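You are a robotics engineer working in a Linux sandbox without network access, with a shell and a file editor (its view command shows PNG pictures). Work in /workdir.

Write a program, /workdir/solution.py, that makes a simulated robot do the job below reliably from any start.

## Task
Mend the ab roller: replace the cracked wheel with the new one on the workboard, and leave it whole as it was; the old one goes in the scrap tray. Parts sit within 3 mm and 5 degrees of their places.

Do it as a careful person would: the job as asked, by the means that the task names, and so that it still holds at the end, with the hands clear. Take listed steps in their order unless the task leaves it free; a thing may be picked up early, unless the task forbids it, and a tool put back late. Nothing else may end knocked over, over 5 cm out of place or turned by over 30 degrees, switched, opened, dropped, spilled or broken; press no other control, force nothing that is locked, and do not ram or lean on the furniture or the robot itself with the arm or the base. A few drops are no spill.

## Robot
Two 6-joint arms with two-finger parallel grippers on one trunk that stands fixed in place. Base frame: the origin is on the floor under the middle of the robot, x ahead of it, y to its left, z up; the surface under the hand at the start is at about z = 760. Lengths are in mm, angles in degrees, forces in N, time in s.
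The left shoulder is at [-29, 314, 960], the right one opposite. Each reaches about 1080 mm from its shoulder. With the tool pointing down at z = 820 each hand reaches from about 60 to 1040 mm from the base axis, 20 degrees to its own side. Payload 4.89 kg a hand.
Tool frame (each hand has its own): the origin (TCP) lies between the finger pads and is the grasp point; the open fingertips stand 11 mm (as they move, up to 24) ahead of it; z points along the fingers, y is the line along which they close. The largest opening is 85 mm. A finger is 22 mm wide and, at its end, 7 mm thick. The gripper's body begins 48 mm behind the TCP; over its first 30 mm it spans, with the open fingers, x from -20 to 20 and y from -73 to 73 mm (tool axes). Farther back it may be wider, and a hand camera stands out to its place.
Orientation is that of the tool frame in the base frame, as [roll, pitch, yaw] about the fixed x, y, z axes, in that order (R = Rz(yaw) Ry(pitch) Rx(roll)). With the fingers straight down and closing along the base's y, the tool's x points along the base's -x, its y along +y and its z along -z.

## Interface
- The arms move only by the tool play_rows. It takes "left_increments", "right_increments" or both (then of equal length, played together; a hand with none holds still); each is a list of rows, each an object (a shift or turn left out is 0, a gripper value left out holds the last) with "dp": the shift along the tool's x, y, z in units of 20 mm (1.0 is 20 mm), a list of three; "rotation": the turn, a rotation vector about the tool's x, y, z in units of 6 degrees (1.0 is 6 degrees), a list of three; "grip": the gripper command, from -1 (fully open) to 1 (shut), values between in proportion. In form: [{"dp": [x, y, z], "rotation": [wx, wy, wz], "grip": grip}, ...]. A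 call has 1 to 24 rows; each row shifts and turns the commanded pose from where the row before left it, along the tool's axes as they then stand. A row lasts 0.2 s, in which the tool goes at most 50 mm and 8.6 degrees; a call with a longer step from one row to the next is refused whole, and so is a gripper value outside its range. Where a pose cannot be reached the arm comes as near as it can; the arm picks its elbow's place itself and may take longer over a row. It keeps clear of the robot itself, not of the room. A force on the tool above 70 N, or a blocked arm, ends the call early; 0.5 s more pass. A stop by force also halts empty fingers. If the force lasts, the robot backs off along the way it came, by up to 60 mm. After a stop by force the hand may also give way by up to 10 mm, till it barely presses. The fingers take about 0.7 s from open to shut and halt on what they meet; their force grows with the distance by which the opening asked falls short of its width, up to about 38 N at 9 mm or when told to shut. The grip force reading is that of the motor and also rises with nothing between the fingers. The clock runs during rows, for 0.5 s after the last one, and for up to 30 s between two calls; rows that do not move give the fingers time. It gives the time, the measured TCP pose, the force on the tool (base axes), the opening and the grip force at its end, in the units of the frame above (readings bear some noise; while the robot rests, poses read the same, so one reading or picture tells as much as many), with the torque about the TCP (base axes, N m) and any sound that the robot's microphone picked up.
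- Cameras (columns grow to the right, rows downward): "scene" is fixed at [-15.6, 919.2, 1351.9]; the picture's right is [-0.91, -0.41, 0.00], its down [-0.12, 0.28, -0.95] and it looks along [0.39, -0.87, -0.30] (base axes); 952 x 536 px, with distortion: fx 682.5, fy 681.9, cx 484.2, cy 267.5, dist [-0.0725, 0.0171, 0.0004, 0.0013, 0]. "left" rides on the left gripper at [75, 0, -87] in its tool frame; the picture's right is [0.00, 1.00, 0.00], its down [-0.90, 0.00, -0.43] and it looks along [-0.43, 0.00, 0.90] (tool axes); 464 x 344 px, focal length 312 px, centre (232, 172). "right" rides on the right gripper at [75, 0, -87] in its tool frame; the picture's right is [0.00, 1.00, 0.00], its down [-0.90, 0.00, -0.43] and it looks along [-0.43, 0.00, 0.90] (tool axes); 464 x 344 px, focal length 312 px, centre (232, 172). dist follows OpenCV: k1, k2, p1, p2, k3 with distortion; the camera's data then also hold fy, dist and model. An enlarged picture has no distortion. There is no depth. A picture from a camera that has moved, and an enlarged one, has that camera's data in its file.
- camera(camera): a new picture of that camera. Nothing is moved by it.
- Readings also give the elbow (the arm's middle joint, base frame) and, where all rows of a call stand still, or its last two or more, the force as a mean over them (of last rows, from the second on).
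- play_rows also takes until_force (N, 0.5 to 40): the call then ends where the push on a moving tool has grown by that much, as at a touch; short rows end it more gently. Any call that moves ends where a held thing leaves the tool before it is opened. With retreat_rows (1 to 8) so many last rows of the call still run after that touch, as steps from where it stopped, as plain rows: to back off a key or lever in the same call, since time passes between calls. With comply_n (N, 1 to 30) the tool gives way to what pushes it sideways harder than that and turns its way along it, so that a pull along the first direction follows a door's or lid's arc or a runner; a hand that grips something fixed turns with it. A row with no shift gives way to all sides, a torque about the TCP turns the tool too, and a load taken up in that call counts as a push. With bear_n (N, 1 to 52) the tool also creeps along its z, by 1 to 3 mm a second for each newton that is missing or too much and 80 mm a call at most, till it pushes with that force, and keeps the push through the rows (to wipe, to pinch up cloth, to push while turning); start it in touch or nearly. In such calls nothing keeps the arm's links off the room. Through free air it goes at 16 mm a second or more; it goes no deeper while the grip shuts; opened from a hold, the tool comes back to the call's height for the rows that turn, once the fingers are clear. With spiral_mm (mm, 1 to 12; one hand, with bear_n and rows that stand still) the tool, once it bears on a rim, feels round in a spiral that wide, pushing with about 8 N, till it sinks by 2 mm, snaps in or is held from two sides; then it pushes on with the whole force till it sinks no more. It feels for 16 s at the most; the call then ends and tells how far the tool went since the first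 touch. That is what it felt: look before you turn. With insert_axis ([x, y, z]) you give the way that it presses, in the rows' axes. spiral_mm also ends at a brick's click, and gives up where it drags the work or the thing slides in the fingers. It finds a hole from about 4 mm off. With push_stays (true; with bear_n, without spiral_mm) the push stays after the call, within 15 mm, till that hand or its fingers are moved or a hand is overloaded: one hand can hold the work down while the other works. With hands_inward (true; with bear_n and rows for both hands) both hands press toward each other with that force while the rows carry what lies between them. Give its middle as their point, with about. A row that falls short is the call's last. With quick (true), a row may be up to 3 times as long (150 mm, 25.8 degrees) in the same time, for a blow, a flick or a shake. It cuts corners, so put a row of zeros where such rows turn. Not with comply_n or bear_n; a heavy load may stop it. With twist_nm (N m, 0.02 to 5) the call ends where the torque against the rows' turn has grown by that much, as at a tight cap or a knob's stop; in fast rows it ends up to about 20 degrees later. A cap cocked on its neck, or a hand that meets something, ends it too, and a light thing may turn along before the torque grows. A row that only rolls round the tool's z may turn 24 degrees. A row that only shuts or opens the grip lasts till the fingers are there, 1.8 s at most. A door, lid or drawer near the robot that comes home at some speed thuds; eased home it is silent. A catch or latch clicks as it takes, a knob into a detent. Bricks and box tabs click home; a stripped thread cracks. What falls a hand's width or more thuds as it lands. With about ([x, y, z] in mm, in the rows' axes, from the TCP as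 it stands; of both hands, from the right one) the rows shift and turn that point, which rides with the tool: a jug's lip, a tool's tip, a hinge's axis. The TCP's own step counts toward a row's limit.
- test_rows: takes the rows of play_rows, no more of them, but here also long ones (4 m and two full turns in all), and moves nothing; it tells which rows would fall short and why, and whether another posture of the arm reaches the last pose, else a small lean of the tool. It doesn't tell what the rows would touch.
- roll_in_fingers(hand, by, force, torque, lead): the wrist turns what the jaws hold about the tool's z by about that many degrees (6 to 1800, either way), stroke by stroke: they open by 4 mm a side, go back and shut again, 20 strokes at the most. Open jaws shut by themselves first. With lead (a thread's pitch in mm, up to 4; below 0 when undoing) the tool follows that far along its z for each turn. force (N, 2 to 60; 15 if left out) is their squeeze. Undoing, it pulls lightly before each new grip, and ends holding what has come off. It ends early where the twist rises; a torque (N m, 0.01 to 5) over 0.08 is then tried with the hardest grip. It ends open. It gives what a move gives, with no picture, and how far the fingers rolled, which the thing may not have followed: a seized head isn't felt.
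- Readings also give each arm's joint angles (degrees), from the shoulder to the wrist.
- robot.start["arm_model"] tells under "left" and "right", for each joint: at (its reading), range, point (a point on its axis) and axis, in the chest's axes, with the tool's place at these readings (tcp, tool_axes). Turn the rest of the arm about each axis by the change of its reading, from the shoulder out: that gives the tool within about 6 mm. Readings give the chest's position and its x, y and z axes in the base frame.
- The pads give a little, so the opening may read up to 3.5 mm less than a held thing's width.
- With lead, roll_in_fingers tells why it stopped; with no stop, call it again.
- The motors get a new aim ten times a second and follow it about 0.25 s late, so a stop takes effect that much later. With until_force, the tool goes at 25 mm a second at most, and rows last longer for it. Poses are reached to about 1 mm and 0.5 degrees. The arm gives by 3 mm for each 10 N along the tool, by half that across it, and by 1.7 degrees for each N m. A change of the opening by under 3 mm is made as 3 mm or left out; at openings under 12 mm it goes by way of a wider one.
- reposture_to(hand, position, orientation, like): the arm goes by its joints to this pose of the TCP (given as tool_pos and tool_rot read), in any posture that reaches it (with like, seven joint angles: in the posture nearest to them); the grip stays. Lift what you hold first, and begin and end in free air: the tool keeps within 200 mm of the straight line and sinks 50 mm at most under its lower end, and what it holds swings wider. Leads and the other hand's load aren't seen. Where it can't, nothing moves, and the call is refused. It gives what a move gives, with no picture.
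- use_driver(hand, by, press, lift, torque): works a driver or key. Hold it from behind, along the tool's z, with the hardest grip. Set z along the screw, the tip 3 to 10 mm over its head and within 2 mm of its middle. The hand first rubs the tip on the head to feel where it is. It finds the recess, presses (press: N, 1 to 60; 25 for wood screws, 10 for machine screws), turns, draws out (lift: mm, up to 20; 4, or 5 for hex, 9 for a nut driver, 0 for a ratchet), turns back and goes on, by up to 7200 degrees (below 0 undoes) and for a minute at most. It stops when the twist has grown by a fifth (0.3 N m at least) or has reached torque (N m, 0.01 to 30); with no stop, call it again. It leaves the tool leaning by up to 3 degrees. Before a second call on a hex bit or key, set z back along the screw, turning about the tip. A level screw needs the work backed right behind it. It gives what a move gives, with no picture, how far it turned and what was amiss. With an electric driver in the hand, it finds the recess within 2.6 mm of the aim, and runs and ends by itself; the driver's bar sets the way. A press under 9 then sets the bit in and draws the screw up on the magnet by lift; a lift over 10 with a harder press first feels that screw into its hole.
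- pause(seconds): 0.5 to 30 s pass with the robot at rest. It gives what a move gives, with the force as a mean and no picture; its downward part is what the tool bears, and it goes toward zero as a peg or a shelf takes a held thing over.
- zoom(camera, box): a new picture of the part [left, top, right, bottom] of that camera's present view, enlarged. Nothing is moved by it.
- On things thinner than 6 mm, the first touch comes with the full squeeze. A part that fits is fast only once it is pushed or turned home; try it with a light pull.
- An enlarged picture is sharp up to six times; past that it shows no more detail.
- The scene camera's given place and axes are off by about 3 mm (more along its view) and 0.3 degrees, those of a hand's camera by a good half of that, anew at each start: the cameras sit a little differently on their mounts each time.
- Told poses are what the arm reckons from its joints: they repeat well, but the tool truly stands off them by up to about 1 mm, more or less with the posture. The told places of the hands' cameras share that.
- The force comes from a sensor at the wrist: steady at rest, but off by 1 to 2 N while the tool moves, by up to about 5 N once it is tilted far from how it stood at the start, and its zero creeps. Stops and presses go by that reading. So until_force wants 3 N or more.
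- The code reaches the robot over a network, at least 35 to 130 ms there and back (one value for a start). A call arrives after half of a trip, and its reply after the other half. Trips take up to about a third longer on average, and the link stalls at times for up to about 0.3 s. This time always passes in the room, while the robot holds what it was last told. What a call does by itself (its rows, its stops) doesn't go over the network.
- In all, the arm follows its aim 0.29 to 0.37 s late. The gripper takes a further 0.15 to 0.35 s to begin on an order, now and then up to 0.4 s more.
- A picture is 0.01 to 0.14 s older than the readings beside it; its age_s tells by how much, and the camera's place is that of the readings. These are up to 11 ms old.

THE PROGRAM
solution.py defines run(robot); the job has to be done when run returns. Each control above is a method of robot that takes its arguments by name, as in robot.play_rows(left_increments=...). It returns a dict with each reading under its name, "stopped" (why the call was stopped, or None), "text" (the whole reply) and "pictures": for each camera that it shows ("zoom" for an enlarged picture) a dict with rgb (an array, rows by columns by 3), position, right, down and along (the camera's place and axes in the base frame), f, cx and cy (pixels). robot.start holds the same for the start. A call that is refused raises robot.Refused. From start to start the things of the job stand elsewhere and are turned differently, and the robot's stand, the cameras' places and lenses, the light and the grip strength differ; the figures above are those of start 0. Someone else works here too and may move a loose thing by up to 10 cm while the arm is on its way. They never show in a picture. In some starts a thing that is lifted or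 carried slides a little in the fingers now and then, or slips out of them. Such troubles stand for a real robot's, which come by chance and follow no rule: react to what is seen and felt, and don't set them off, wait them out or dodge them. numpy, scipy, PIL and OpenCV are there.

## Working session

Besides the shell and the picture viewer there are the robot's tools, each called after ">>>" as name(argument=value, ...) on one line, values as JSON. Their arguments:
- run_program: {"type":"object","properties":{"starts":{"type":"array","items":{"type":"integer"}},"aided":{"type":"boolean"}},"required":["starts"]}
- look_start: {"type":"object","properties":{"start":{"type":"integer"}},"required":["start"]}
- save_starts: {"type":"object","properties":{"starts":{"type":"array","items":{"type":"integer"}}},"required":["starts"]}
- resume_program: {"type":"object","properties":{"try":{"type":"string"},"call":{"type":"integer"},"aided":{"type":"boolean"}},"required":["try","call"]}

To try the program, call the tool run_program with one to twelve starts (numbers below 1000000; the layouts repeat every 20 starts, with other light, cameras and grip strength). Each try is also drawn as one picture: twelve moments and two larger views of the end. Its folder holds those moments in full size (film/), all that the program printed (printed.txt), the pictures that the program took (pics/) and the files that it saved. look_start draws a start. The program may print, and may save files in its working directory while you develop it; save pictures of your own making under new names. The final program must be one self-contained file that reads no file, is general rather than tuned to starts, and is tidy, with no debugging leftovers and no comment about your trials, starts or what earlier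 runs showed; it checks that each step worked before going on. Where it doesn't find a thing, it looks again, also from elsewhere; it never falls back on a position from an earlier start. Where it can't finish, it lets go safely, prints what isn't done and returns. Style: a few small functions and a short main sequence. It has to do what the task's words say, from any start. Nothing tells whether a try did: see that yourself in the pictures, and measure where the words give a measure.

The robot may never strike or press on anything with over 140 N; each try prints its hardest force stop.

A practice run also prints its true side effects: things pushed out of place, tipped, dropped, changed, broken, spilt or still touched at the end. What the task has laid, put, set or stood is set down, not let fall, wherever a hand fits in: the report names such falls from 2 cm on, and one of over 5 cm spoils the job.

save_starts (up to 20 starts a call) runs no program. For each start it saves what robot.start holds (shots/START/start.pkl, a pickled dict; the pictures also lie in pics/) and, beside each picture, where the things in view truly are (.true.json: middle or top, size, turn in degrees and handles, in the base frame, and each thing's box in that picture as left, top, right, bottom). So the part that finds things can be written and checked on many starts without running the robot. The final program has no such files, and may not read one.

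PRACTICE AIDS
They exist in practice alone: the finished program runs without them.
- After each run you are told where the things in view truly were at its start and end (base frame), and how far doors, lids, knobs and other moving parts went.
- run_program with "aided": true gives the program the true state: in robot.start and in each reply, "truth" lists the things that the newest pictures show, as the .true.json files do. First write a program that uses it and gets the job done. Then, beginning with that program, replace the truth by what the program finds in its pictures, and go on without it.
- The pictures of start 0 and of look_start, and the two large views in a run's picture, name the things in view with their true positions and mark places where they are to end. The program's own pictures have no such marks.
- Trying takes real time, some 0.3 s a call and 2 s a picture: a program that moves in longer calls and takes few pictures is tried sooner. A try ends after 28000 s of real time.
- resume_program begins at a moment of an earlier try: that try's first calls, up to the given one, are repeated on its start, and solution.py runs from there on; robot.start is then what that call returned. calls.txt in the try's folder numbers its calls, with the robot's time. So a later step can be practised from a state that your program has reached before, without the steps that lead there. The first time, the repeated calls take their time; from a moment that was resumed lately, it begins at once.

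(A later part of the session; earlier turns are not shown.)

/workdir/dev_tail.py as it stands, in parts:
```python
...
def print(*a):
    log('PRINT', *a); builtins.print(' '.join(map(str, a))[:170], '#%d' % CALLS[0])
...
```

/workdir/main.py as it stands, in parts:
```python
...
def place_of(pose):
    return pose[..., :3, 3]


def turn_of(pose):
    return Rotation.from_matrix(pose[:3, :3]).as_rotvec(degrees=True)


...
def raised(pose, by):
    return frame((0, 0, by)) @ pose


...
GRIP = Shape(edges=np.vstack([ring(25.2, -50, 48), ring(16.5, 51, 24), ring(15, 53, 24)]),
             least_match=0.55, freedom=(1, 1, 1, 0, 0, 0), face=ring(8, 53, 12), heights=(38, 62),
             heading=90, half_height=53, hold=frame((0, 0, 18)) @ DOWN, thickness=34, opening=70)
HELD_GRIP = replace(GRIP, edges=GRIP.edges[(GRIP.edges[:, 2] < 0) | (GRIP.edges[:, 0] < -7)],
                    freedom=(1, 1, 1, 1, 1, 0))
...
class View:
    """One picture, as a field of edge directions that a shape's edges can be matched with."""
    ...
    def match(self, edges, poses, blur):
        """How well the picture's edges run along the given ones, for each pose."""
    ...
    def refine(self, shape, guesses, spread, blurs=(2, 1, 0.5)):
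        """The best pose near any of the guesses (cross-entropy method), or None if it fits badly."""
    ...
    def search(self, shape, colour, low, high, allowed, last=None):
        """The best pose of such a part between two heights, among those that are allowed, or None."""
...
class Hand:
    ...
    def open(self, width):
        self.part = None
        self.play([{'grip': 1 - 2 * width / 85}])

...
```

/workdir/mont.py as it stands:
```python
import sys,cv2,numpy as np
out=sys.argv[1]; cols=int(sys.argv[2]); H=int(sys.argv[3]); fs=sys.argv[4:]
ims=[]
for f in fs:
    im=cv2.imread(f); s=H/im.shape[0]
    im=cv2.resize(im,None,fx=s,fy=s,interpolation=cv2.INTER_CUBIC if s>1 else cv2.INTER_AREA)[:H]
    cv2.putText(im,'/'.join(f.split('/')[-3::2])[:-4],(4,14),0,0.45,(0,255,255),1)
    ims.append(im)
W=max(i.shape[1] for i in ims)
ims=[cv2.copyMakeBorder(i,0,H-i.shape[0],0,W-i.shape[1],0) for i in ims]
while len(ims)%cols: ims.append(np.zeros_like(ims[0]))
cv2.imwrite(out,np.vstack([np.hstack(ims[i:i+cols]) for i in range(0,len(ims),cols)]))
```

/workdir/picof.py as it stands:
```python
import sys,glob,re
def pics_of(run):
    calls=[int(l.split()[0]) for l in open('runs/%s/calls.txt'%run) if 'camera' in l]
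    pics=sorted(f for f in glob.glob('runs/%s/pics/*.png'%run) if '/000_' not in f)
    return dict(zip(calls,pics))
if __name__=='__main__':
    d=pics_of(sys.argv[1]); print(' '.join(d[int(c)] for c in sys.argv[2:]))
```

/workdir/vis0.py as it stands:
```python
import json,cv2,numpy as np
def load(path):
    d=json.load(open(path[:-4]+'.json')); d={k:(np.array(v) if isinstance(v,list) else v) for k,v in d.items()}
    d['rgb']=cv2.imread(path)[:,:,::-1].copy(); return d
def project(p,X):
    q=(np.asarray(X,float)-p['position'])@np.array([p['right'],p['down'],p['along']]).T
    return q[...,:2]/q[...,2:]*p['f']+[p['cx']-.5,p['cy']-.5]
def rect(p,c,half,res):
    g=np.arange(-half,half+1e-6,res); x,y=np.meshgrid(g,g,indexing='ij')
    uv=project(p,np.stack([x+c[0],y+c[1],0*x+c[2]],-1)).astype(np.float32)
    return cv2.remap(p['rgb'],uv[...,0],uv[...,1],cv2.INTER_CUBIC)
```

>>> run_program(starts=[100,101,102,103,104,105,106,107,108,109])

```text
start 100: the program ran to its end; ended at 432 s after 218 calls; force stops 0; side effects: none; picture: runs/021_start100/film.png
truly, at the start (base frame, mm): wheel middle [475.0, -170.0, 814.0], turned -76.0 degrees; wheel middle [465.0, -355.0, 929.0], turned -90.0 degrees; roller grip middle [465.0, -355.0, 998.0], turned -90.0 degrees; cracked wheel middle [465.0, -355.0, 899.0], turned -90.0 degrees; scrap top [483.0, 22.0, 778.0], turned -90.0 degrees; A-marked box front latch middle [633.0, -373.0, 911.0], turned to 165.0 degrees (shut 0.0, open 165.0); grey latch tongue middle [623.0, -373.0, 904.0], turned to 0.0 degrees (shut 0.0, open 20.0); roller axle middle [465.0, -355.0, 883.0], turned -90.0 degrees
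truly, at the end (base frame, mm): wheel middle [464.0, -355.0, 899.0], turned -90.0 degrees; wheel middle [465.0, -356.0, 929.0], turned -90.0 degrees; roller grip middle [465.0, -356.0, 998.0], turned -90.0 degrees; cracked wheel middle [482.0, 23.0, 793.0], turned -90.0 degrees; scrap top [483.0, 22.0, 778.0], turned -90.0 degrees; A-marked box front latch middle [633.0, -373.0, 911.0], turned to 165.0 degrees (shut 0.0, open 165.0); grey latch tongue middle [623.0, -373.0, 904.0], turned to 0.0 degrees (shut 0.0, open 20.0); roller axle middle [465.0, -356.0, 883.0], turned -91.0 degrees
truly, parts that move: A-marked box front latch turns from 0 (shut) to 165 (open) degrees: 165 at the start, 165 to 165 on the way, 165 at the end; grey latch tongue turns from 0 (shut) to 20 (open) degrees: 0 at the start, 0 to 0 on the way, 0 at the end; collar grip turns from 0 (shut) to 40 (open) degrees: -0 at the start, -0 to -0 on the way, -0 at the end; collar grip turns from 0 (shut) to 40 (open) degrees: -0 at the start, -0 to -0 on the way, -0 at the end; collar grip turns from 0 (shut) to 40 (open) degrees: -0 at the start, -0 to -0 on the way, -0 at the end; collar grip turns from 0 (shut) to 40 (open) degrees: -0 at the start, -0 to -0 on the way, -0 at the end; kitchen scale tare button slides from 0 (shut) to 2 (open) mm: -0 at the start, -0 to -0 on the way, -0 at the end
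The ab roller is mended.

start 101: the program ran to its end; ended at 436 s after 217 calls; force stops 0; side effects: none; picture: runs/021_start101/film.png
truly, at the start (base frame, mm): wheel middle [625.0, -120.0, 814.0], turned -76.0 degrees; wheel middle [615.0, -305.0, 929.0], turned -90.0 degrees; roller grip middle [615.0, -305.0, 998.0], turned -90.0 degrees; cracked wheel middle [615.0, -305.0, 899.0], turned -90.0 degrees; scrap top [633.0, 72.0, 778.0], turned -90.0 degrees; roller axle middle [615.0, -305.0, 883.0], turned -90.0 degrees; scrap tray middle [633.0, 72.0, 791.0], turned -90.0 degrees
truly, at the end (base frame, mm): wheel middle [615.0, -306.0, 899.0], turned -90.0 degrees; wheel middle [615.0, -306.0, 929.0], turned -89.0 degrees; roller grip middle [615.0, -306.0, 998.0], turned -90.0 degrees; cracked wheel middle [632.0, 72.0, 793.0], turned -90.0 degrees; scrap top [633.0, 72.0, 778.0], turned -90.0 degrees; A-marked box front latch middle [783.0, -323.0, 911.0], turned to 165.0 degrees (shut 0.0, open 165.0); grey latch tongue middle [773.0, -323.0, 904.0], turned to 0.0 degrees (shut 0.0, open 20.0); roller axle middle [615.0, -306.0, 883.0], turned -91.0 degrees
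truly, parts that move: A-marked box front latch turns from 0 (shut) to 165 (open) degrees: 165 at the start, 165 to 165 on the way, 165 at the end; grey latch tongue turns from 0 (shut) to 20 (open) degrees: 0 at the start, 0 to 0 on the way, 0 at the end; collar grip turns from 0 (shut) to 40 (open) degrees: -0 at the start, -0 to -0 on the way, -0 at the end; collar grip turns from 0 (shut) to 40 (open) degrees: -0 at the start, -0 to -0 on the way, -0 at the end; collar grip turns from 0 (shut) to 40 (open) degrees: -0 at the start, -0 to -0 on the way, -0 at the end; collar grip turns from 0 (shut) to 40 (open) degrees: -0 at the start, -0 to -0 on the way, -0 at the end; kitchen scale tare button slides from 0 (shut) to 2 (open) mm: -0 at the start, -0 to -0 on the way, -0 at the end
The ab roller is mended.

start 102: the program ran to its end; ended at 470 s after 224 calls; force stops 0; side effects: none; picture: runs/021_start102/film.png
truly, at the start (base frame, mm): wheel middle [575.0, -20.0, 814.0], turned -76.0 degrees; wheel middle [565.0, -205.0, 929.0], turned -90.0 degrees; roller grip middle [565.0, -205.0, 998.0], turned -90.0 degrees; cracked wheel middle [565.0, -205.0, 899.0], turned -90.0 degrees; scrap top [583.0, 172.0, 778.0], turned -90.0 degrees; roller axle middle [565.0, -205.0, 883.0], turned -90.0 degrees
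truly, at the end (base frame, mm): wheel middle [565.0, -205.0, 899.0], turned -90.0 degrees; wheel middle [565.0, -205.0, 929.0], turned -90.0 degrees; roller grip middle [565.0, -206.0, 998.0], turned -90.0 degrees; cracked wheel middle [583.0, 174.0, 793.0], turned -90.0 degrees; scrap top [583.0, 172.0, 778.0], turned -90.0 degrees; A-marked box front latch middle [733.0, -223.0, 911.0], turned to 165.0 degrees (shut 0.0, open 165.0); grey latch tongue middle [723.0, -223.0, 904.0], turned to 0.0 degrees (shut 0.0, open 20.0); roller axle middle [565.0, -206.0, 883.0], turned -91.0 degrees
truly, parts that move: A-marked box front latch turns from 0 (shut) to 165 (open) degrees: 165 at the start, 165 to 165 on the way, 165 at the end; grey latch tongue turns from 0 (shut) to 20 (open) degrees: 0 at the start, 0 to 0 on the way, 0 at the end; grey latch tongue turns from 0 (shut) to 20 (open) degrees: 0 at the start, 0 to 0 on the way, 0 at the end; grey latch tongue turns from 0 (shut) to 20 (open) degrees: 0 at the start, 0 to 0 on the way, 0 at the end; kitchen scale tare button slides from 0 (shut) to 2 (open) mm: -0 at the start, -0 to -0 on the way, -0 at the end
The ab roller is mended.

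start 103: the program ran to its end; ended at 457 s after 222 calls; force stops 0; side effects: none; picture: runs/021_start103/film.png
truly, at the start (base frame, mm): wheel middle [475.0, -20.0, 814.0], turned -76.0 degrees; wheel middle [465.0, -205.0, 929.0], turned -90.0 degrees; roller grip middle [465.0, -205.0, 998.0], turned -90.0 degrees; cracked wheel middle [465.0, -205.0, 899.0], turned -90.0 degrees; scrap top [483.0, 172.0, 778.0], turned -90.0 degrees; A-marked box front latch middle [633.0, -223.0, 911.0], turned to 165.0 degrees (shut 0.0, open 165.0); grey latch tongue middle [623.0, -223.0, 904.0], turned to 0.0 degrees (shut 0.0, open 20.0); roller axle middle [465.0, -205.0, 883.0], turned -90.0 degrees; scrap tray middle [483.0, 172.0, 791.0], turned -90.0 degrees; workboard middle [495.0, -65.0, 798.0], turned -90.0 degrees; roller leaflet middle [758.0, 108.0, 893.0], turned -86.0 degrees
truly, at the end (base frame, mm): wheel middle [464.0, -205.0, 899.0], turned -90.0 degrees; wheel middle [464.0, -205.0, 929.0], turned -89.0 degrees; roller grip middle [464.0, -205.0, 998.0], turned -90.0 degrees; cracked wheel middle [484.0, 172.0, 793.0], turned -90.0 degrees; scrap top [483.0, 172.0, 778.0], turned -90.0 degrees; A-marked box front latch middle [633.0, -223.0, 911.0], turned to 165.0 degrees (shut 0.0, open 165.0); grey latch tongue middle [623.0, -223.0, 904.0], turned to 0.0 degrees (shut 0.0, open 20.0); roller axle middle [464.0, -205.0, 883.0], turned -91.0 degrees; red gym shorts middle [502.0, 416.0, 790.0], its own corners (two of the hem, then the upper outer ends) [[458.0, 304.0, 785.0], [431.0, 418.0, 761.0], [578.0, 452.0, 762.0], [478.0, 282.0, 767.0]], the middle of its top edge [625.0, 382.0, 776.0], 19% lying open
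truly, parts that move: A-marked box front latch turns from 0 (shut) to 165 (open) degrees: 165 at the start, 165 to 165 on the way, 165 at the end; grey latch tongue turns from 0 (shut) to 20 (open) degrees: 0 at the start, 0 to 0 on the way, 0 at the end; collar grip turns from 0 (shut) to 40 (open) degrees: -0 at the start, -0 to -0 on the way, -0 at the end; collar grip turns from 0 (shut) to 40 (open) degrees: -0 at the start, -0 to -0 on the way, -0 at the end; collar grip turns from 0 (shut) to 40 (open) degrees: -0 at the start, -0 to -0 on the way, -0 at the end; kitchen scale tare button slides from 0 (shut) to 2 (open) mm: -0 at the start, -0 to -0 on the way, -0 at the end
The ab roller is mended.

start 104: the program ran to its end; ended at 497 s after 238 calls; force stops 0; side effects: none; picture: runs/021_start104/film.png
truly, at the start (base frame, mm): wheel middle [575.0, -120.0, 814.0], turned -76.0 degrees; wheel middle [565.0, -305.0, 929.0], turned -90.0 degrees; roller grip middle [565.0, -305.0, 998.0], turned -90.0 degrees; cracked wheel middle [565.0, -305.0, 899.0], turned -90.0 degrees; scrap top [583.0, 72.0, 778.0], turned -90.0 degrees; roller axle middle [565.0, -305.0, 883.0], turned -90.0 degrees
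truly, at the end (base frame, mm): wheel middle [565.0, -306.0, 899.0], turned -90.0 degrees; wheel middle [565.0, -305.0, 929.0], turned -90.0 degrees; roller grip middle [565.0, -306.0, 998.0], turned -90.0 degrees; cracked wheel middle [582.0, 72.0, 793.0], turned -90.0 degrees; scrap top [583.0, 72.0, 778.0], turned -90.0 degrees; A-marked box front latch middle [733.0, -323.0, 911.0], turned to 165.0 degrees (shut 0.0, open 165.0); grey latch tongue middle [723.0, -323.0, 904.0], turned to 0.0 degrees (shut 0.0, open 20.0); roller axle middle [565.0, -306.0, 883.0], turned -90.0 degrees
truly, parts that move: A-marked box front latch turns from 0 (shut) to 165 (open) degrees: 165 at the start, 165 to 165 on the way, 165 at the end; grey latch tongue turns from 0 (shut) to 20 (open) degrees: 0 at the start, 0 to 0 on the way, 0 at the end; kitchen scale tare button slides from 0 (shut) to 2 (open) mm: -0 at the start, -0 to -0 on the way, -0 at the end
Setback with the good wheel: it binds on the axle
The ab roller is mended.

start 105: the program ran to its end; ended at 351 s after 161 calls; force stops 0; side effects: none; picture: runs/021_start105/film.png
truly, at the start (base frame, mm): wheel middle [575.0, -120.0, 814.0], turned -76.0 degrees; wheel middle [565.0, -305.0, 929.0], turned -90.0 degrees; roller grip middle [565.0, -305.0, 998.0], turned -90.0 degrees; cracked wheel middle [565.0, -305.0, 899.0], turned -90.0 degrees; scrap top [583.0, 72.0, 778.0], turned -90.0 degrees; A-marked box front latch middle [733.0, -324.0, 911.0], turned to 165.0 degrees (shut 0.0, open 165.0); grey latch tongue middle [723.0, -324.0, 904.0], turned to 0.0 degrees (shut 0.0, open 20.0); roller axle middle [565.0, -305.0, 883.0], turned -90.0 degrees
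truly, at the end (base frame, mm): wheel middle [575.0, -120.0, 814.0], turned -76.0 degrees; wheel middle [565.0, -304.0, 929.0], turned -81.0 degrees; roller grip middle [568.0, -279.0, 1029.0], turned -87.0 degrees; cracked wheel middle [566.0, -305.0, 899.0], turned -81.0 degrees; scrap top [583.0, 72.0, 778.0], turned -90.0 degrees; roller axle middle [565.0, -305.0, 883.0], turned -81.0 degrees; workboard middle [595.0, -165.0, 798.0], turned -90.0 degrees; scrap tray middle [583.0, 72.0, 791.0], turned -90.0 degrees; grey latch tongue middle [723.0, -324.0, 904.0], turned to 0.0 degrees (shut 0.0, open 20.0); A-marked box front latch middle [733.0, -324.0, 911.0], turned to 165.0 degrees (shut 0.0, open 165.0); roller leaflet middle [858.0, 57.0, 893.0], turned -95.0 degrees
truly, parts that move: A-marked box front latch turns from 0 (shut) to 165 (open) degrees: 165 at the start, 165 to 165 on the way, 165 at the end; grey latch tongue turns from 0 (shut) to 20 (open) degrees: 0 at the start, 0 to 0 on the way, 0 at the end; collar grip turns from 0 (shut) to 40 (open) degrees: -0 at the start, -0 to -0 on the way, -0 at the end
Setback with the grip: it does not go down
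Setback with the grip: it is not properly in the fingers
Setback with the grip: it is not where it was
Setback with the grip: it is not where it was
Setback with the grip: something is in the way
Setback with the grip: something is in the way
Setback with the grip: it is not where it was
Stopped: gave up on the grip. Not done: take the grip off, take the good wheel off, scrap the cracked wheel, fit the new wheel, refit the good wheel, refit the grip.

start 106: the program ran to its end; ended at 484 s after 243 calls; force stops 0; side effects: none; picture: runs/021_start106/film.png
truly, at the start (base frame, mm): wheel middle [475.0, -70.0, 814.0], turned -76.0 degrees; wheel middle [465.0, -255.0, 929.0], turned -90.0 degrees; roller grip middle [465.0, -255.0, 998.0], turned -90.0 degrees; cracked wheel middle [465.0, -255.0, 899.0], turned -90.0 degrees; scrap top [483.0, 122.0, 778.0], turned -90.0 degrees; A-marked box front latch middle [633.0, -273.0, 911.0], turned to 165.0 degrees (shut 0.0, open 165.0); grey latch tongue middle [623.0, -273.0, 904.0], turned to 0.0 degrees (shut 0.0, open 20.0); roller axle middle [465.0, -255.0, 883.0], turned -90.0 degrees; A-marked box middle [774.0, -273.0, 848.0], turned 0.0 degrees
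truly, at the end (base frame, mm): wheel middle [465.0, -255.0, 899.0], turned -90.0 degrees; wheel middle [465.0, -256.0, 929.0], turned -90.0 degrees; roller grip middle [464.0, -256.0, 998.0], turned -90.0 degrees; cracked wheel middle [483.0, 122.0, 793.0], turned -90.0 degrees; scrap top [483.0, 122.0, 778.0], turned -90.0 degrees; A-marked box front latch middle [633.0, -273.0, 911.0], turned to 165.0 degrees (shut 0.0, open 165.0); grey latch tongue middle [623.0, -273.0, 904.0], turned to 0.0 degrees (shut 0.0, open 20.0); roller axle middle [464.0, -256.0, 883.0], turned -89.0 degrees; red gym shorts middle [502.0, 366.0, 790.0], its own corners (two of the hem, then the upper outer ends) [[458.0, 254.0, 785.0], [431.0, 368.0, 761.0], [578.0, 402.0, 762.0], [478.0, 232.0, 767.0]], the middle of its top edge [625.0, 332.0, 776.0], 19% lying open
truly, parts that move: A-marked box front latch turns from 0 (shut) to 165 (open) degrees: 165 at the start, 165 to 165 on the way, 165 at the end; grey latch tongue turns from 0 (shut) to 20 (open) degrees: 0 at the start, 0 to 0 on the way, 0 at the end; collar grip turns from 0 (shut) to 40 (open) degrees: -0 at the start, -0 to -0 on the way, -0 at the end; collar grip turns from 0 (shut) to 40 (open) degrees: -0 at the start, -0 to -0 on the way, -0 at the end; collar grip turns from 0 (shut) to 40 (open) degrees: -0 at the start, -0 to -0 on the way, -0 at the end; collar grip turns from 0 (shut) to 40 (open) degrees: -0 at the start, -0 to -0 on the way, -0 at the end; kitchen scale tare button slides from 0 (shut) to 2 (open) mm: -0 at the start, -0 to -0 on the way, -0 at the end
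Setback with the cracked wheel: it binds on the axle
The ab roller is mended.

start 107: the program ran to its end; ended at 445 s after 222 calls; force stops 0; side effects: none; picture: runs/021_start107/film.png
truly, at the start (base frame, mm): wheel middle [475.0, -120.0, 814.0], turned -76.0 degrees; wheel middle [465.0, -305.0, 929.0], turned -90.0 degrees; roller grip middle [465.0, -305.0, 998.0], turned -90.0 degrees; cracked wheel middle [465.0, -305.0, 899.0], turned -90.0 degrees; scrap top [483.0, 72.0, 778.0], turned -90.0 degrees; roller axle middle [465.0, -305.0, 883.0], turned -90.0 degrees; A-marked box front latch middle [633.0, -323.0, 911.0], turned to 165.0 degrees (shut 0.0, open 165.0); grey latch tongue middle [623.0, -323.0, 904.0], turned to 0.0 degrees (shut 0.0, open 20.0)
truly, at the end (base frame, mm): wheel middle [465.0, -306.0, 899.0], turned -90.0 degrees; wheel middle [465.0, -306.0, 929.0], turned -89.0 degrees; roller grip middle [465.0, -305.0, 998.0], turned -90.0 degrees; cracked wheel middle [482.0, 73.0, 793.0], turned -90.0 degrees; scrap top [483.0, 72.0, 778.0], turned -90.0 degrees; A-marked box front latch middle [633.0, -323.0, 911.0], turned to 165.0 degrees (shut 0.0, open 165.0); grey latch tongue middle [623.0, -323.0, 904.0], turned to 0.0 degrees (shut 0.0, open 20.0); roller axle middle [465.0, -305.0, 883.0], turned -88.0 degrees
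truly, parts that move: A-marked box front latch turns from 0 (shut) to 165 (open) degrees: 165 at the start, 165 to 165 on the way, 165 at the end; grey latch tongue turns from 0 (shut) to 20 (open) degrees: 0 at the start, 0 to 0 on the way, 0 at the end; collar grip turns from 0 (shut) to 40 (open) degrees: -0 at the start, -0 to -0 on the way, -0 at the end; collar grip turns from 0 (shut) to 40 (open) degrees: -0 at the start, -0 to -0 on the way, -0 at the end; collar grip turns from 0 (shut) to 40 (open) degrees: -0 at the start, -0 to -0 on the way, -0 at the end; collar grip turns from 0 (shut) to 40 (open) degrees: -0 at the start, -0 to -0 on the way, -0 at the end; kitchen scale tare button slides from 0 (shut) to 2 (open) mm: -0 at the start, -0 to -0 on the way, -0 at the end
The ab roller is mended.

start 108: the program ran to its end; ended at 468 s after 238 calls; force stops 0; side effects: none; picture: runs/021_start108/film.png
truly, at the start (base frame, mm): wheel middle [525.0, -170.0, 814.0], turned -76.0 degrees; wheel middle [515.0, -355.0, 929.0], turned -90.0 degrees; roller grip middle [515.0, -355.0, 998.0], turned -90.0 degrees; cracked wheel middle [515.0, -355.0, 899.0], turned -90.0 degrees; scrap top [533.0, 22.0, 778.0], turned -90.0 degrees; A-marked box front latch middle [683.0, -374.0, 911.0], turned to 165.0 degrees (shut 0.0, open 165.0); grey latch tongue middle [673.0, -374.0, 904.0], turned to 0.0 degrees (shut 0.0, open 20.0); roller axle middle [515.0, -355.0, 883.0], turned -90.0 degrees; scrap tray middle [533.0, 22.0, 791.0], turned -90.0 degrees; workboard middle [545.0, -215.0, 798.0], turned -90.0 degrees
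truly, at the end (base frame, mm): wheel middle [514.0, -355.0, 899.0], turned -90.0 degrees; wheel middle [515.0, -356.0, 929.0], turned -90.0 degrees; roller grip middle [515.0, -356.0, 998.0], turned -91.0 degrees; cracked wheel middle [533.0, 21.0, 793.0], turned -90.0 degrees; scrap top [533.0, 22.0, 778.0], turned -90.0 degrees; A-marked box front latch middle [683.0, -374.0, 911.0], turned to 165.0 degrees (shut 0.0, open 165.0); grey latch tongue middle [673.0, -374.0, 904.0], turned to 0.0 degrees (shut 0.0, open 20.0); roller axle middle [515.0, -356.0, 883.0], turned -90.0 degrees
truly, parts that move: A-marked box front latch turns from 0 (shut) to 165 (open) degrees: 165 at the start, 165 to 165 on the way, 165 at the end; grey latch tongue turns from 0 (shut) to 20 (open) degrees: 0 at the start, 0 to 0 on the way, 0 at the end; kitchen scale tare button slides from 0 (shut) to 2 (open) mm: -0 at the start, -0 to -0 on the way, -0 at the end
Setback with the grip: it slipped out of the fingers
The ab roller is mended.

start 109: the program ran to its end; ended at 472 s after 223 calls; force stops 0; side effects: none; picture: runs/021_start109/film.png
truly, at the start (base frame, mm): wheel middle [575.0, 30.0, 814.0], turned -76.0 degrees; wheel middle [565.0, -155.0, 929.0], turned -90.0 degrees; roller grip middle [565.0, -155.0, 998.0], turned -90.0 degrees; cracked wheel middle [565.0, -155.0, 899.0], turned -90.0 degrees; scrap top [583.0, 222.0, 778.0], turned -90.0 degrees; roller axle middle [565.0, -155.0, 883.0], turned -90.0 degrees
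truly, at the end (base frame, mm): wheel middle [564.0, -155.0, 899.0], turned -90.0 degrees; wheel middle [564.0, -155.0, 929.0], turned -90.0 degrees; roller grip middle [564.0, -155.0, 998.0], turned -99.0 degrees; cracked wheel middle [584.0, 220.0, 793.0], turned -90.0 degrees; scrap top [583.0, 222.0, 778.0], turned -90.0 degrees; A-marked box front latch middle [733.0, -174.0, 911.0], turned to 165.0 degrees (shut 0.0, open 165.0); grey latch tongue middle [723.0, -174.0, 904.0], turned to 0.0 degrees (shut 0.0, open 20.0); roller axle middle [564.0, -155.0, 883.0], turned -92.0 degrees
truly, parts that move: A-marked box front latch turns from 0 (shut) to 165 (open) degrees: 165 at the start, 165 to 165 on the way, 165 at the end; grey latch tongue turns from 0 (shut) to 20 (open) degrees: 0 at the start, 0 to 0 on the way, 0 at the end; grey latch tongue turns from 0 (shut) to 20 (open) degrees: 0 at the start, 0 to 0 on the way, 0 at the end; grey latch tongue turns from 0 (shut) to 20 (open) degrees: 0 at the start, 0 to 0 on the way, 0 at the end; kitchen scale tare button slides from 0 (shut) to 2 (open) mm: -0 at the start, -0 to -0 on the way, -0 at the end
The ab roller is mended.
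```

```bash
cd /workdir; cmp main.py solution.py && echo same; sed -n 1,100p runs/021_start105/calls.txt | cut -c1-220; ls runs/021_start105/pics | head -20
```

```text
same
1 2.7 s play_rows
2 5.7 s play_rows
3 5.8 s camera
4 9.2 s play_rows
5 9.3 s camera
6 12.5 s play_rows
7 12.6 s camera
8 31.3 s play_rows
9 31.4 s camera
10 32.7 s play_rows
11 38.1 s play_rows
12 38.1 s camera
13 39.9 s play_rows
14 40.7 s play_rows
15 42.0 s play_rows
16 42.9 s play_rows
17 42.9 s camera
18 47.2 s play_rows
19 49.7 s play_rows
20 51.7 s play_rows
21 56.1 s play_rows
22 57.8 s play_rows
23 59.7 s play_rows
24 62.8 s play_rows
25 64.0 s play_rows
26 65.3 s play_rows
27 69.6 s play_rows
28 69.6 s camera
29 71.0 s play_rows
30 72.2 s play_rows
31 73.3 s play_rows
32 74.5 s play_rows
33 75.6 s play_rows
34 76.8 s play_rows
35 77.9 s play_rows
36 79.1 s play_rows
37 80.5 s play_rows
38 81.7 s play_rows
39 81.8 s camera
40 84.5 s play_rows
41 84.6 s camera
42 90.4 s play_rows
43 93.0 s play_rows
44 93.1 s camera
45 94.5 s play_rows
46 98.2 s play_rows
47 98.2 s camera
48 101.7 s play_rows
49 101.7 s camera
50 105.1 s play_rows
51 105.2 s camera
52 109.5 s play_rows
53 109.6 s camera
54 112.6 s play_rows
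55 112.7 s camera
56 117.8 s play_rows
57 117.9 s camera
58 119.1 s play_rows
59 123.2 s play_rows
60 123.2 s camera
61 142.2 s play_rows
62 144.1 s play_rows
63 144.2 s camera
64 163.7 s play_rows
65 165.6 s play_rows
66 165.6 s camera
67 184.6 s play_rows
68 185.6 s play_rows
69 187.0 s play_rows
70 188.5 s play_rows
71 189.3 s play_rows
72 190.8 s play_rows
73 190.9 s camera
74 202.9 s play_rows
75 203.0 s camera
76 205.1 s play_rows
77 205.2 s camera
78 208.4 s play_rows
79 213.8 s play_rows
80 216.5 s play_rows
81 217.8 s play_rows
82 218.6 s play_rows
83 218.7 s camera
84 220.0 s play_rows
85 220.1 s camera
86 221.6 s play_rows
87 221.6 s camera
88 225.8 s play_rows
89 227.8 s play_rows
90 227.9 s camera
91 229.8 s play_rows
92 233.0 s play_rows
93 233.9 s play_rows
94 234.8 s play_rows
95 234.8 s camera
96 237.1 s play_rows
97 237.2 s camera
98 239.9 s play_rows
99 240.0 s camera
100 241.9 s play_rows
000_left.json
000_left.png
000_right.json
000_right.png
000_scene.json
000_scene.png
004_right.json
004_right.png
006_right.json
006_right.png
009_right.json
009_right.png
012_right.json
012_right.png
016_right.json
016_right.png
021_right.json
021_right.png
036_right.json
036_right.png
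```

View /workdir/runs/021_start105/film.png

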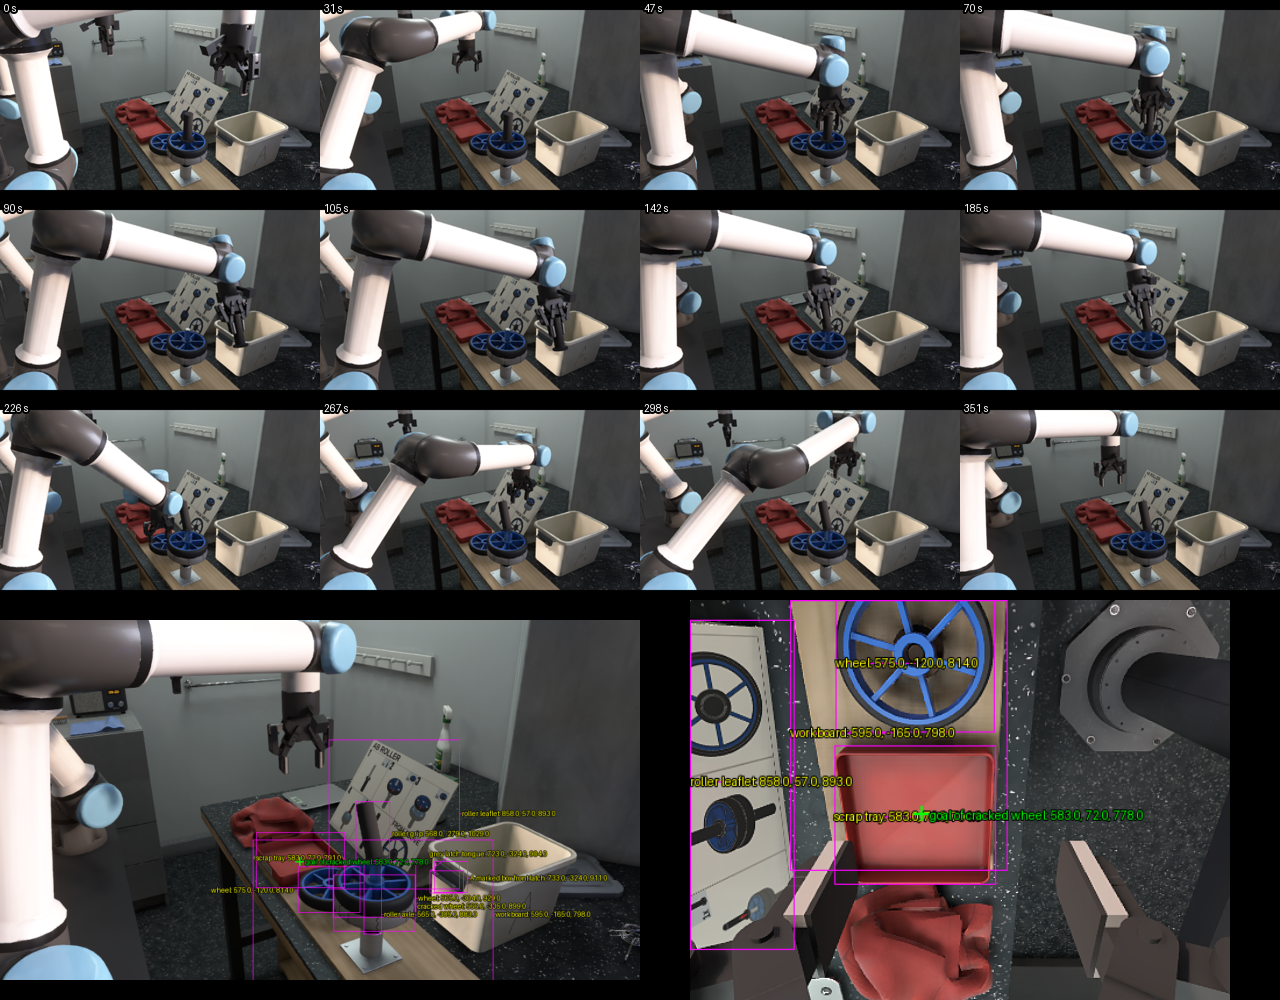

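```bash
cd /workdir; python3 mont.py pics/m.png 3 420 $(python3 picof.py 021_start105 17 28 39 41 44 47 57 60 66); python3 - <<'E'
import json
from picof import pics_of
P=pics_of('021_start105')
for c in (17,28,39,41,44,47,49,57,60,66):
    d=json.load(open(P[c][:-4]+'.json')); print(c,d['position'],d['along'],d['right'])
E
```

```text
17 [566.2, -379.0, 1189.1] [0.0044, 0.4304, -0.9026] [-1.0, -0.004, -0.0067]
28 [566.8, -379.4, 1130.0] [0.001, 0.4346, -0.9006] [-1.0, 0.0054, 0.0015]
39 [566.3, -380.4, 1246.6] [0.0057, 0.4413, -0.8974] [-1.0, 0.0058, -0.0035]
41 [673.5, -449.0, 1266.7] [-0.0127, -0.0625, -0.998] [-0.9999, 0.0099, 0.0121]
44 [676.7, -457.2, 1098.5] [-0.0362, -0.0098, -0.9993] [-0.9993, 0.0018, 0.0362]
47 [672.2, -462.4, 1021.6] [-0.0202, 0.0038, -0.9998] [-0.9998, 0.0097, 0.0202]
49 [672.3, -462.6, 1077.7] [-0.0195, 0.004, -0.9998] [-0.9998, 0.0101, 0.0196]
57 [567.4, -301.5, 1267.6] [-0.0167, -0.0119, -0.9998] [-0.9999, 0.0032, 0.0167]
60 [571.3, -303.8, 1177.4] [-0.0325, -0.0034, -0.9995] [-0.9995, 0.0038, 0.0325]
66 [571.7, -302.9, 1178.8] [-0.0278, -0.0094, -0.9996] [-0.9992, -0.0285, 0.0281]
```

View /workdir/pics/m.png

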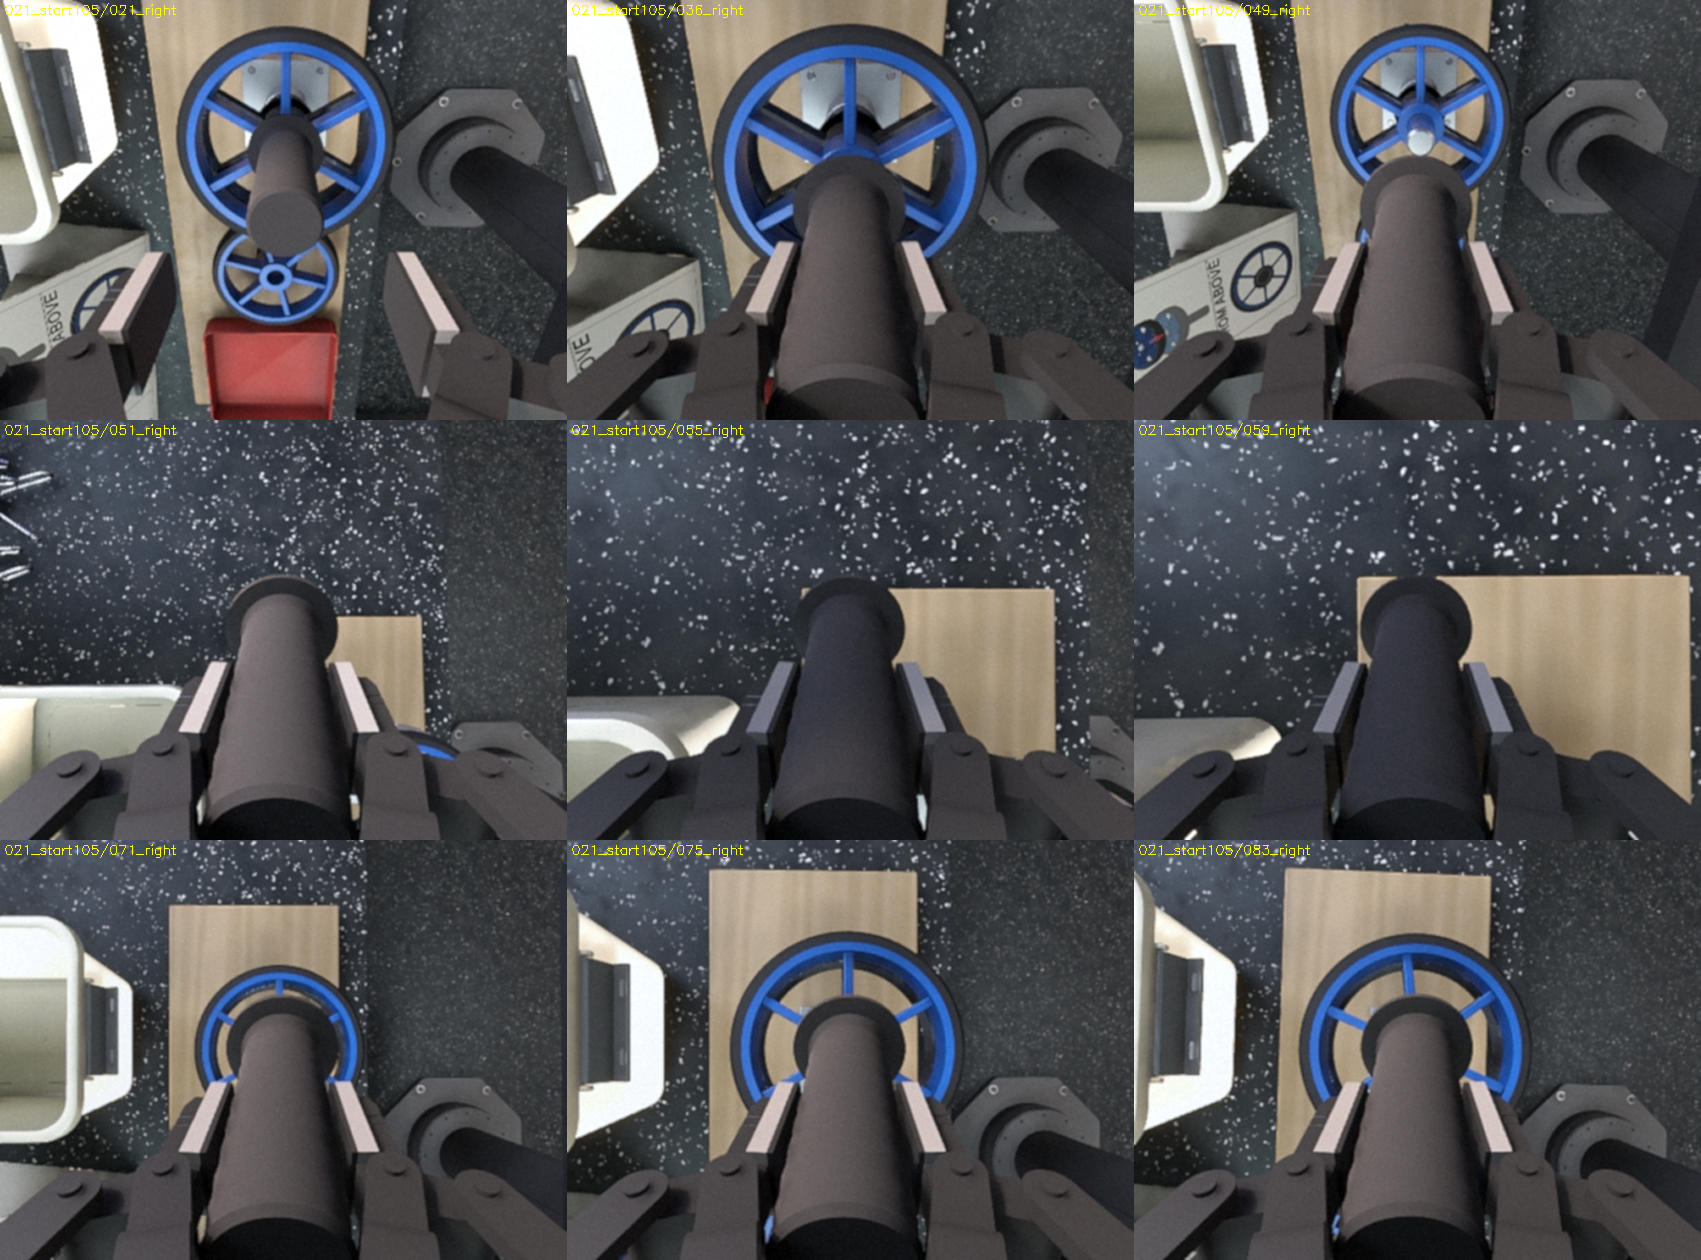

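```bash
cd /workdir; cat > held.py <<'E'
import re,glob,os,pickle
from main import *
from picof import pics_of
from vis0 import load
def tool_of(p):
    y=p['right']; a=np.arctan2(.43,.9); z=np.cos(a)*p['along']-np.sin(a)*p['down']; x=np.cross(y,z)
    T=np.eye(4); T[:3,:3]=Rotation.from_matrix(np.c_[x,y,z]).as_matrix(); T[:3,3]=p['position']-T[:3,:3]@(75,0,-87); return T
if __name__=='__main__':
    items=[]
    for d in sorted(glob.glob('runs/*')):
        run=os.path.basename(d)
        if not os.path.exists(d+'/log.txt'): continue
        try: pics=pics_of(run)
        except Exception: continue
        w=0; last=None
        for l in open(d+'/log.txt'):
            m=re.search(r'#\d+ r n.* w([\d.]+)',l)
            if m: w=float(m.group(1))
            m=re.match(r'\s+#(\d+) picture',l)
            if m: last=int(m.group(1))
            m=re.search(r'refine.*?\[([^\]]*)\] y(\S+) t(\S+) s(\S+) err \[([^\]]*)\] truth y(\S+) t(\S+)',l)
            if m and 30<w<37 and last in pics:
                c=np.array(m.group(1).split(),float)-np.array(m.group(5).split(),float)
                items.append((run,last,pics[last],c,float(m.group(7)),float(m.group(6))))
    P=pics_of('021_start105')
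    for c in (28,39,41,44,47,57,60):
        T=tool_of(load(P[c])); items.append(('021_start105',c,P[c],place_of(T@inv(GRIP.hold)),0,-90))
    pickle.dump(items,open('held.pkl','wb')); print(len(items),len({i[0] for i in items}))
    for it in items:
        T=tool_of(load(it[2])); e=(inv(T@inv(GRIP.hold))@np.r_[it[3],1])[:3]
        if norm(e)>4.5 or it[4]>2 or abs(it[5]+90)>3: print(it[0],it[1],e.round(0),it[4],it[5],end=' ; ')
E
python3 held.py; echo; python3 - <<'E'
from main import *
from held import *
P=pics_of('021_start105')
for c in (28,39):
    p=load(P[c]); v=View(p); E=tool_of(p)@inv(GRIP.hold)
    for s in range(0,54,5):
        q=v.refine(replace(HELD_GRIP,least_match=0),[raised(E,-s)],(3,1.5,3,.3,3,1),(4,2,1,.5)); r=inv(E)@q
        print(c,s,place_of(r).round(0),turn_of(r).round(0),'%.2f'%v.match(HELD_GRIP.edges,q[None],.5)[0])
E
```

```text
293 38
010_start15 216 [ -3.  -0. -12.] 0.0 -90.0 ; 010_start15 218 [ -3.   0. -12.] 0.0 -90.0 ; 010_start15 221 [ -4.  -0. -12.] 0.0 -90.0 ; 010_start15 308 [ -4.  -0. -15.] 0.0 -90.0 ; 010_start15 310 [ -3.  -0. -15.] 0.0 -90.0 ; 010_start15 313 [ -3.  -0. -15.] 0.0 -90.0 ; 010_start15 318 [-3.  0. -6.] 0.0 -90.0 ; 012_start26 17 [-0.  1. -7.] 0.0 -90.0 ; 012_start26 27 [-0.  0. -7.] 0.0 -90.0 ; 012_start26 30 [-1.  1. -7.] 0.0 -90.0 ; 012_start26 33 [-0.  0. -7.] 0.0 -90.0 ; 012_start26 157 [-1.  0. -7.] 0.0 -90.0 ; 012_start26 160 [-1.  0. -7.] 0.0 -90.0 ; 012_start26 162 [-0.  1. -7.] 0.0 -90.0 ; 012_start26 165 [-1.  0. -7.] 0.0 -90.0 ; 012_start31 16 [ 0.  0. -5.] 1.0 -90.0 ; 012_start31 29 [-1.  1. -5.] 0.0 -85.0 ; 012_start31 31 [-0. -0. -5.] 0.0 -85.0 ; 012_start31 170 [ 2.  1. -6.] 1.0 -85.0 ; 012_start31 173 [ 3.  1. -6.] 0.0 -85.0 ; 012_start31 175 [ 2.  1. -6.] 0.0 -85.0 ; 012_start31 178 [ 2.  1. -6.]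 0.0 -85.0 ; 018_start42 369 [-11.  -1. -36.] 19.0 -86.0 ; 018_start42 371 [-13.  -1. -35.] 10.0 -82.0 ; 018_start44 25 [-3. -0. -9.] 0.0 -90.0 ; 018_start44 31 [-2. -0. -9.] 0.0 -90.0 ; 018_start44 34 [-2.  1. -9.] 1.0 -90.0 ; 018_start44 37 [-2.  1. -9.] 0.0 -90.0 ; 019_start48 39 [ -2.   1. -11.] 1.0 -90.0 ; 019_start48 195 [ -0.   1. -51.] 1.0 -89.0 ; 019_start48 197 [ -1.   1. -51.] 1.0 -89.0 ; 019_start48 199 [ -1.   1. -51.] 1.0 -89.0 ; 019_start48 202 [ -1.   1. -50.] 0.0 -89.0 ; 019_start49 48 [-1. -0. -4.] 0.0 -82.0 ; 019_start49 50 [-1. -0. -4.] 0.0 -82.0 ; 019_start49 52 [-1. -0. -4.] 0.0 -82.0 ; 019_start49 55 [-1.  0. -4.] 1.0 -82.0 ; 019_start49 58 [-1. -0. -4.] 0.0 -82.0 ; 019_start49 233 [-1. -0. -3.] 1.0 -83.0 ; 019_start49 235 [-0.  0. -4.] 1.0 -83.0 ; 019_start49 237 [-1. -0. -3.] 0.0 -83.0 ; 019_start49 239 [-0. -0. -3.] 0.0 -83.0 ; 019_start49 241 [-1. -0. -3.] 0.0 -83.0 ; 020_start54 246 [ 3. -0. -5.] 0.0 -90.0 ; 020_start54 248 [ 3. -1. -4.] 0.0 -90.0 ; 020_start54 250 [ 3. -0. -4.] 0.0 -90.0 ; 020_start54 252 [ 3.  0. -4.] 1.0 -90.0 ; 020_start54 255 [ 3.  0. -4.] 0.0 -90.0 ; 
28 0 [-2. -1.  3.] [ 0. -0. -0.] 0.77
28 5 [-2. -1.  3.] [ 0. -0. -0.] 0.77
28 10 [-2. -1.  3.] [ 0. -0.  0.] 0.78
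28 15 [-10.  -5. -25.] [  0. -21.  -0.] 0.48
28 20 [-17.  -2. -12.] [ -0. -22.  -0.] 0.53
28 25 [ -6.  -5. -25.] [  2. -25.  -0.] 0.41
28 30 [ 16.  -8. -51.] [ -1. -12.  -0.] 0.34
28 35 [  9.  -2. -36.] [  1. -15.  -0.] 0.38
28 40 [  5.  -8. -52.] [ -0. -27.   0.] 0.43
28 45 [ 17.  -8. -47.] [  0. -16.  -0.] 0.34
28 50 [ 17.  -8. -47.] [  0. -16.  -0.] 0.34
39 0 [-0. -1. -1.] [ 0.  1. -0.] 0.80
39 5 [-1. -1.  0.] [0. 1. 0.] 0.81
39 10 [ 1. -2.  6.] [-1. -6. -0.] 0.57
39 15 [ 8.  2. -6.] [ 2. -1. -0.] 0.51
39 20 [ 18. -10. -46.] [  0. -11.  -0.] 0.32
39 25 [  2.  -4. -21.] [ -0. -14.  -0.] 0.34
39 30 [  2.  -4. -22.] [ -0. -14.  -0.] 0.33
39 35 [ 18.  -4. -58.] [  3. -13.  -0.] 0.63
39 40 [  4.  -0. -62.] [ -1. -29.  -0.] 0.84
39 45 [ 20.  -1. -56.] [  0. -10.  -0.] 0.63
39 50 [-15. -20. -50.] [ -1. -35.  -0.] 0.33
```

```bash
cd /workdir; cat > t13.py <<'E'
import sys,pickle
from main import *
from held import tool_of
from vis0 import load
items=pickle.load(open('held.pkl','rb')); half=int(sys.argv[1]); out=[]
V={'plumb':replace(HELD_GRIP,least_match=0,freedom=(1,1,1,0,0,0)),'tilt':replace(HELD_GRIP,least_match=0)}
for it in items[half::2]:
    p=load(it[2]); v=View(p); E=tool_of(p)@inv(GRIP.hold); true=(inv(E)@np.r_[it[3],1])[:3]; row={}
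    for name,S in V.items():
        fits=[v.refine(S,[raised(E,-s)],(3,1.5,3,.3,3,1),(4,2,1,.5)) for s in range(0,54,5)]
        row[name]=[(place_of(inv(E)@q),turn_of(inv(E)@q),v.match(S.edges,q[None],.5)[0]) for q in fits]
    out.append((it,true,row))
pickle.dump(out,open('h%d.pkl'%half,'wb'))
E
cat > t14.py <<'E'
import pickle,numpy as np
from numpy.linalg import norm
R=pickle.load(open('h0.pkl','rb'))+pickle.load(open('h1.pkl','rb'))
for name in R[0][2]:
    T=[];F=[];bad=[];hits=[]
    for it,true,row in R:
        if it[4]>5: continue
        ok=[s for p,t,s in row[name] if norm((p-true)[:2])<5 and abs(p[2]-true[2])<9 and norm(t)<4]
        no=[s for p,t,s in row[name] if not(norm((p-true)[:2])<5 and abs(p[2]-true[2])<9 and norm(t)<4) and (norm(p-true)>12 or norm(t)>6)]
        T.append(max(ok,default=0)); F.append(max(no,default=0)); hits.append(len(ok))
        if T[-1]<0.6 or T[-1]-F[-1]<0.12: bad.append('%s#%d %.2f/%.2f'%(it[0][4:],it[1],T[-1],F[-1]))
    T,F=np.array(T),np.array(F)
    print(name,len(T),'true pct',np.percentile(T,[0,1,5,50]).round(2),'false pct',np.percentile(F,[50,95,99,100]).round(2),'margin',np.percentile(T-F,[0,1,5,50]).round(2),'hits',np.bincount(hits))
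    print('  ',*bad,sep=' ; ')
E
export OMP_NUM_THREADS=1 OPENBLAS_NUM_THREADS=1; (timeout 570 python3 t13.py 0 &  timeout 570 python3 t13.py 1; wait); python3 t14.py
```

```text
Traceback (most recent call last):
  File "/workdir/t13.py", line 11, in <module>
    row[name]=[(place_of(inv(E)@q),turn_of(inv(E)@q),v.match(S.edges,q[None],.5)[0]) for q in fits]
                         ~~~~~~^~
ValueError: matmul: Input operand 1 does not have enough dimensions (has 0, gufunc core with signature (n?,k),(k,m?)->(n?,m?) requires 1)
Traceback (most recent call last):
  File "/workdir/t14.py", line 3, in <module>
    R=pickle.load(open('h0.pkl','rb'))+pickle.load(open('h1.pkl','rb'))
                  ~~~~^^^^^^^^^^^^^^^
FileNotFoundError: [Errno 2] No such file or directory: 'h0.pkl'
```

```bash
cd /workdir; sed -i 's/least_match=0/least_match=-9/g' t13.py; sed -i "s/pickle.load(open('held.pkl','rb'))/pickle.load(open('held.pkl','rb'))/" t13.py; export OMP_NUM_THREADS=1 OPENBLAS_NUM_THREADS=1; time (python3 t13.py 0 &  python3 t13.py 1; wait); python3 t14.py
```

```text
plumb 291 true pct [0.58 0.66 0.72 1.04] false pct [0.45 0.63 0.72 0.76] margin [-0.05  0.06  0.23  0.61] hits [ 0  0  2 42 72 47 41 41 20 16  8  2]
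   ; start16#164 0.69/0.64 ; start38#251 0.69/0.63 ; start38#256 0.58/0.61 ; start16#17 0.72/0.63 ; start18#19 0.83/0.72 ; start38#253 0.68/0.73
tilt 291 true pct [0.64 0.77 0.83 1.1 ] false pct [0.78 1.28 1.33 1.38] margin [0.   0.1  0.14 0.28] hits [  0   1   2  29 144  92  13   6   3   0   1]
   ; start37#254 0.82/0.72 ; start38#229 1.46/1.38 ; start53#27 0.83/0.72 ; start105#28 0.77/0.77 ; start19#172 0.90/0.79 ; start30#170 0.93/0.83 ; start33#31 0.64/0.61 ; start48#31 0.85/0.74
real	1m30.719s
user	2m54.646s
sys	0m0.762s
```

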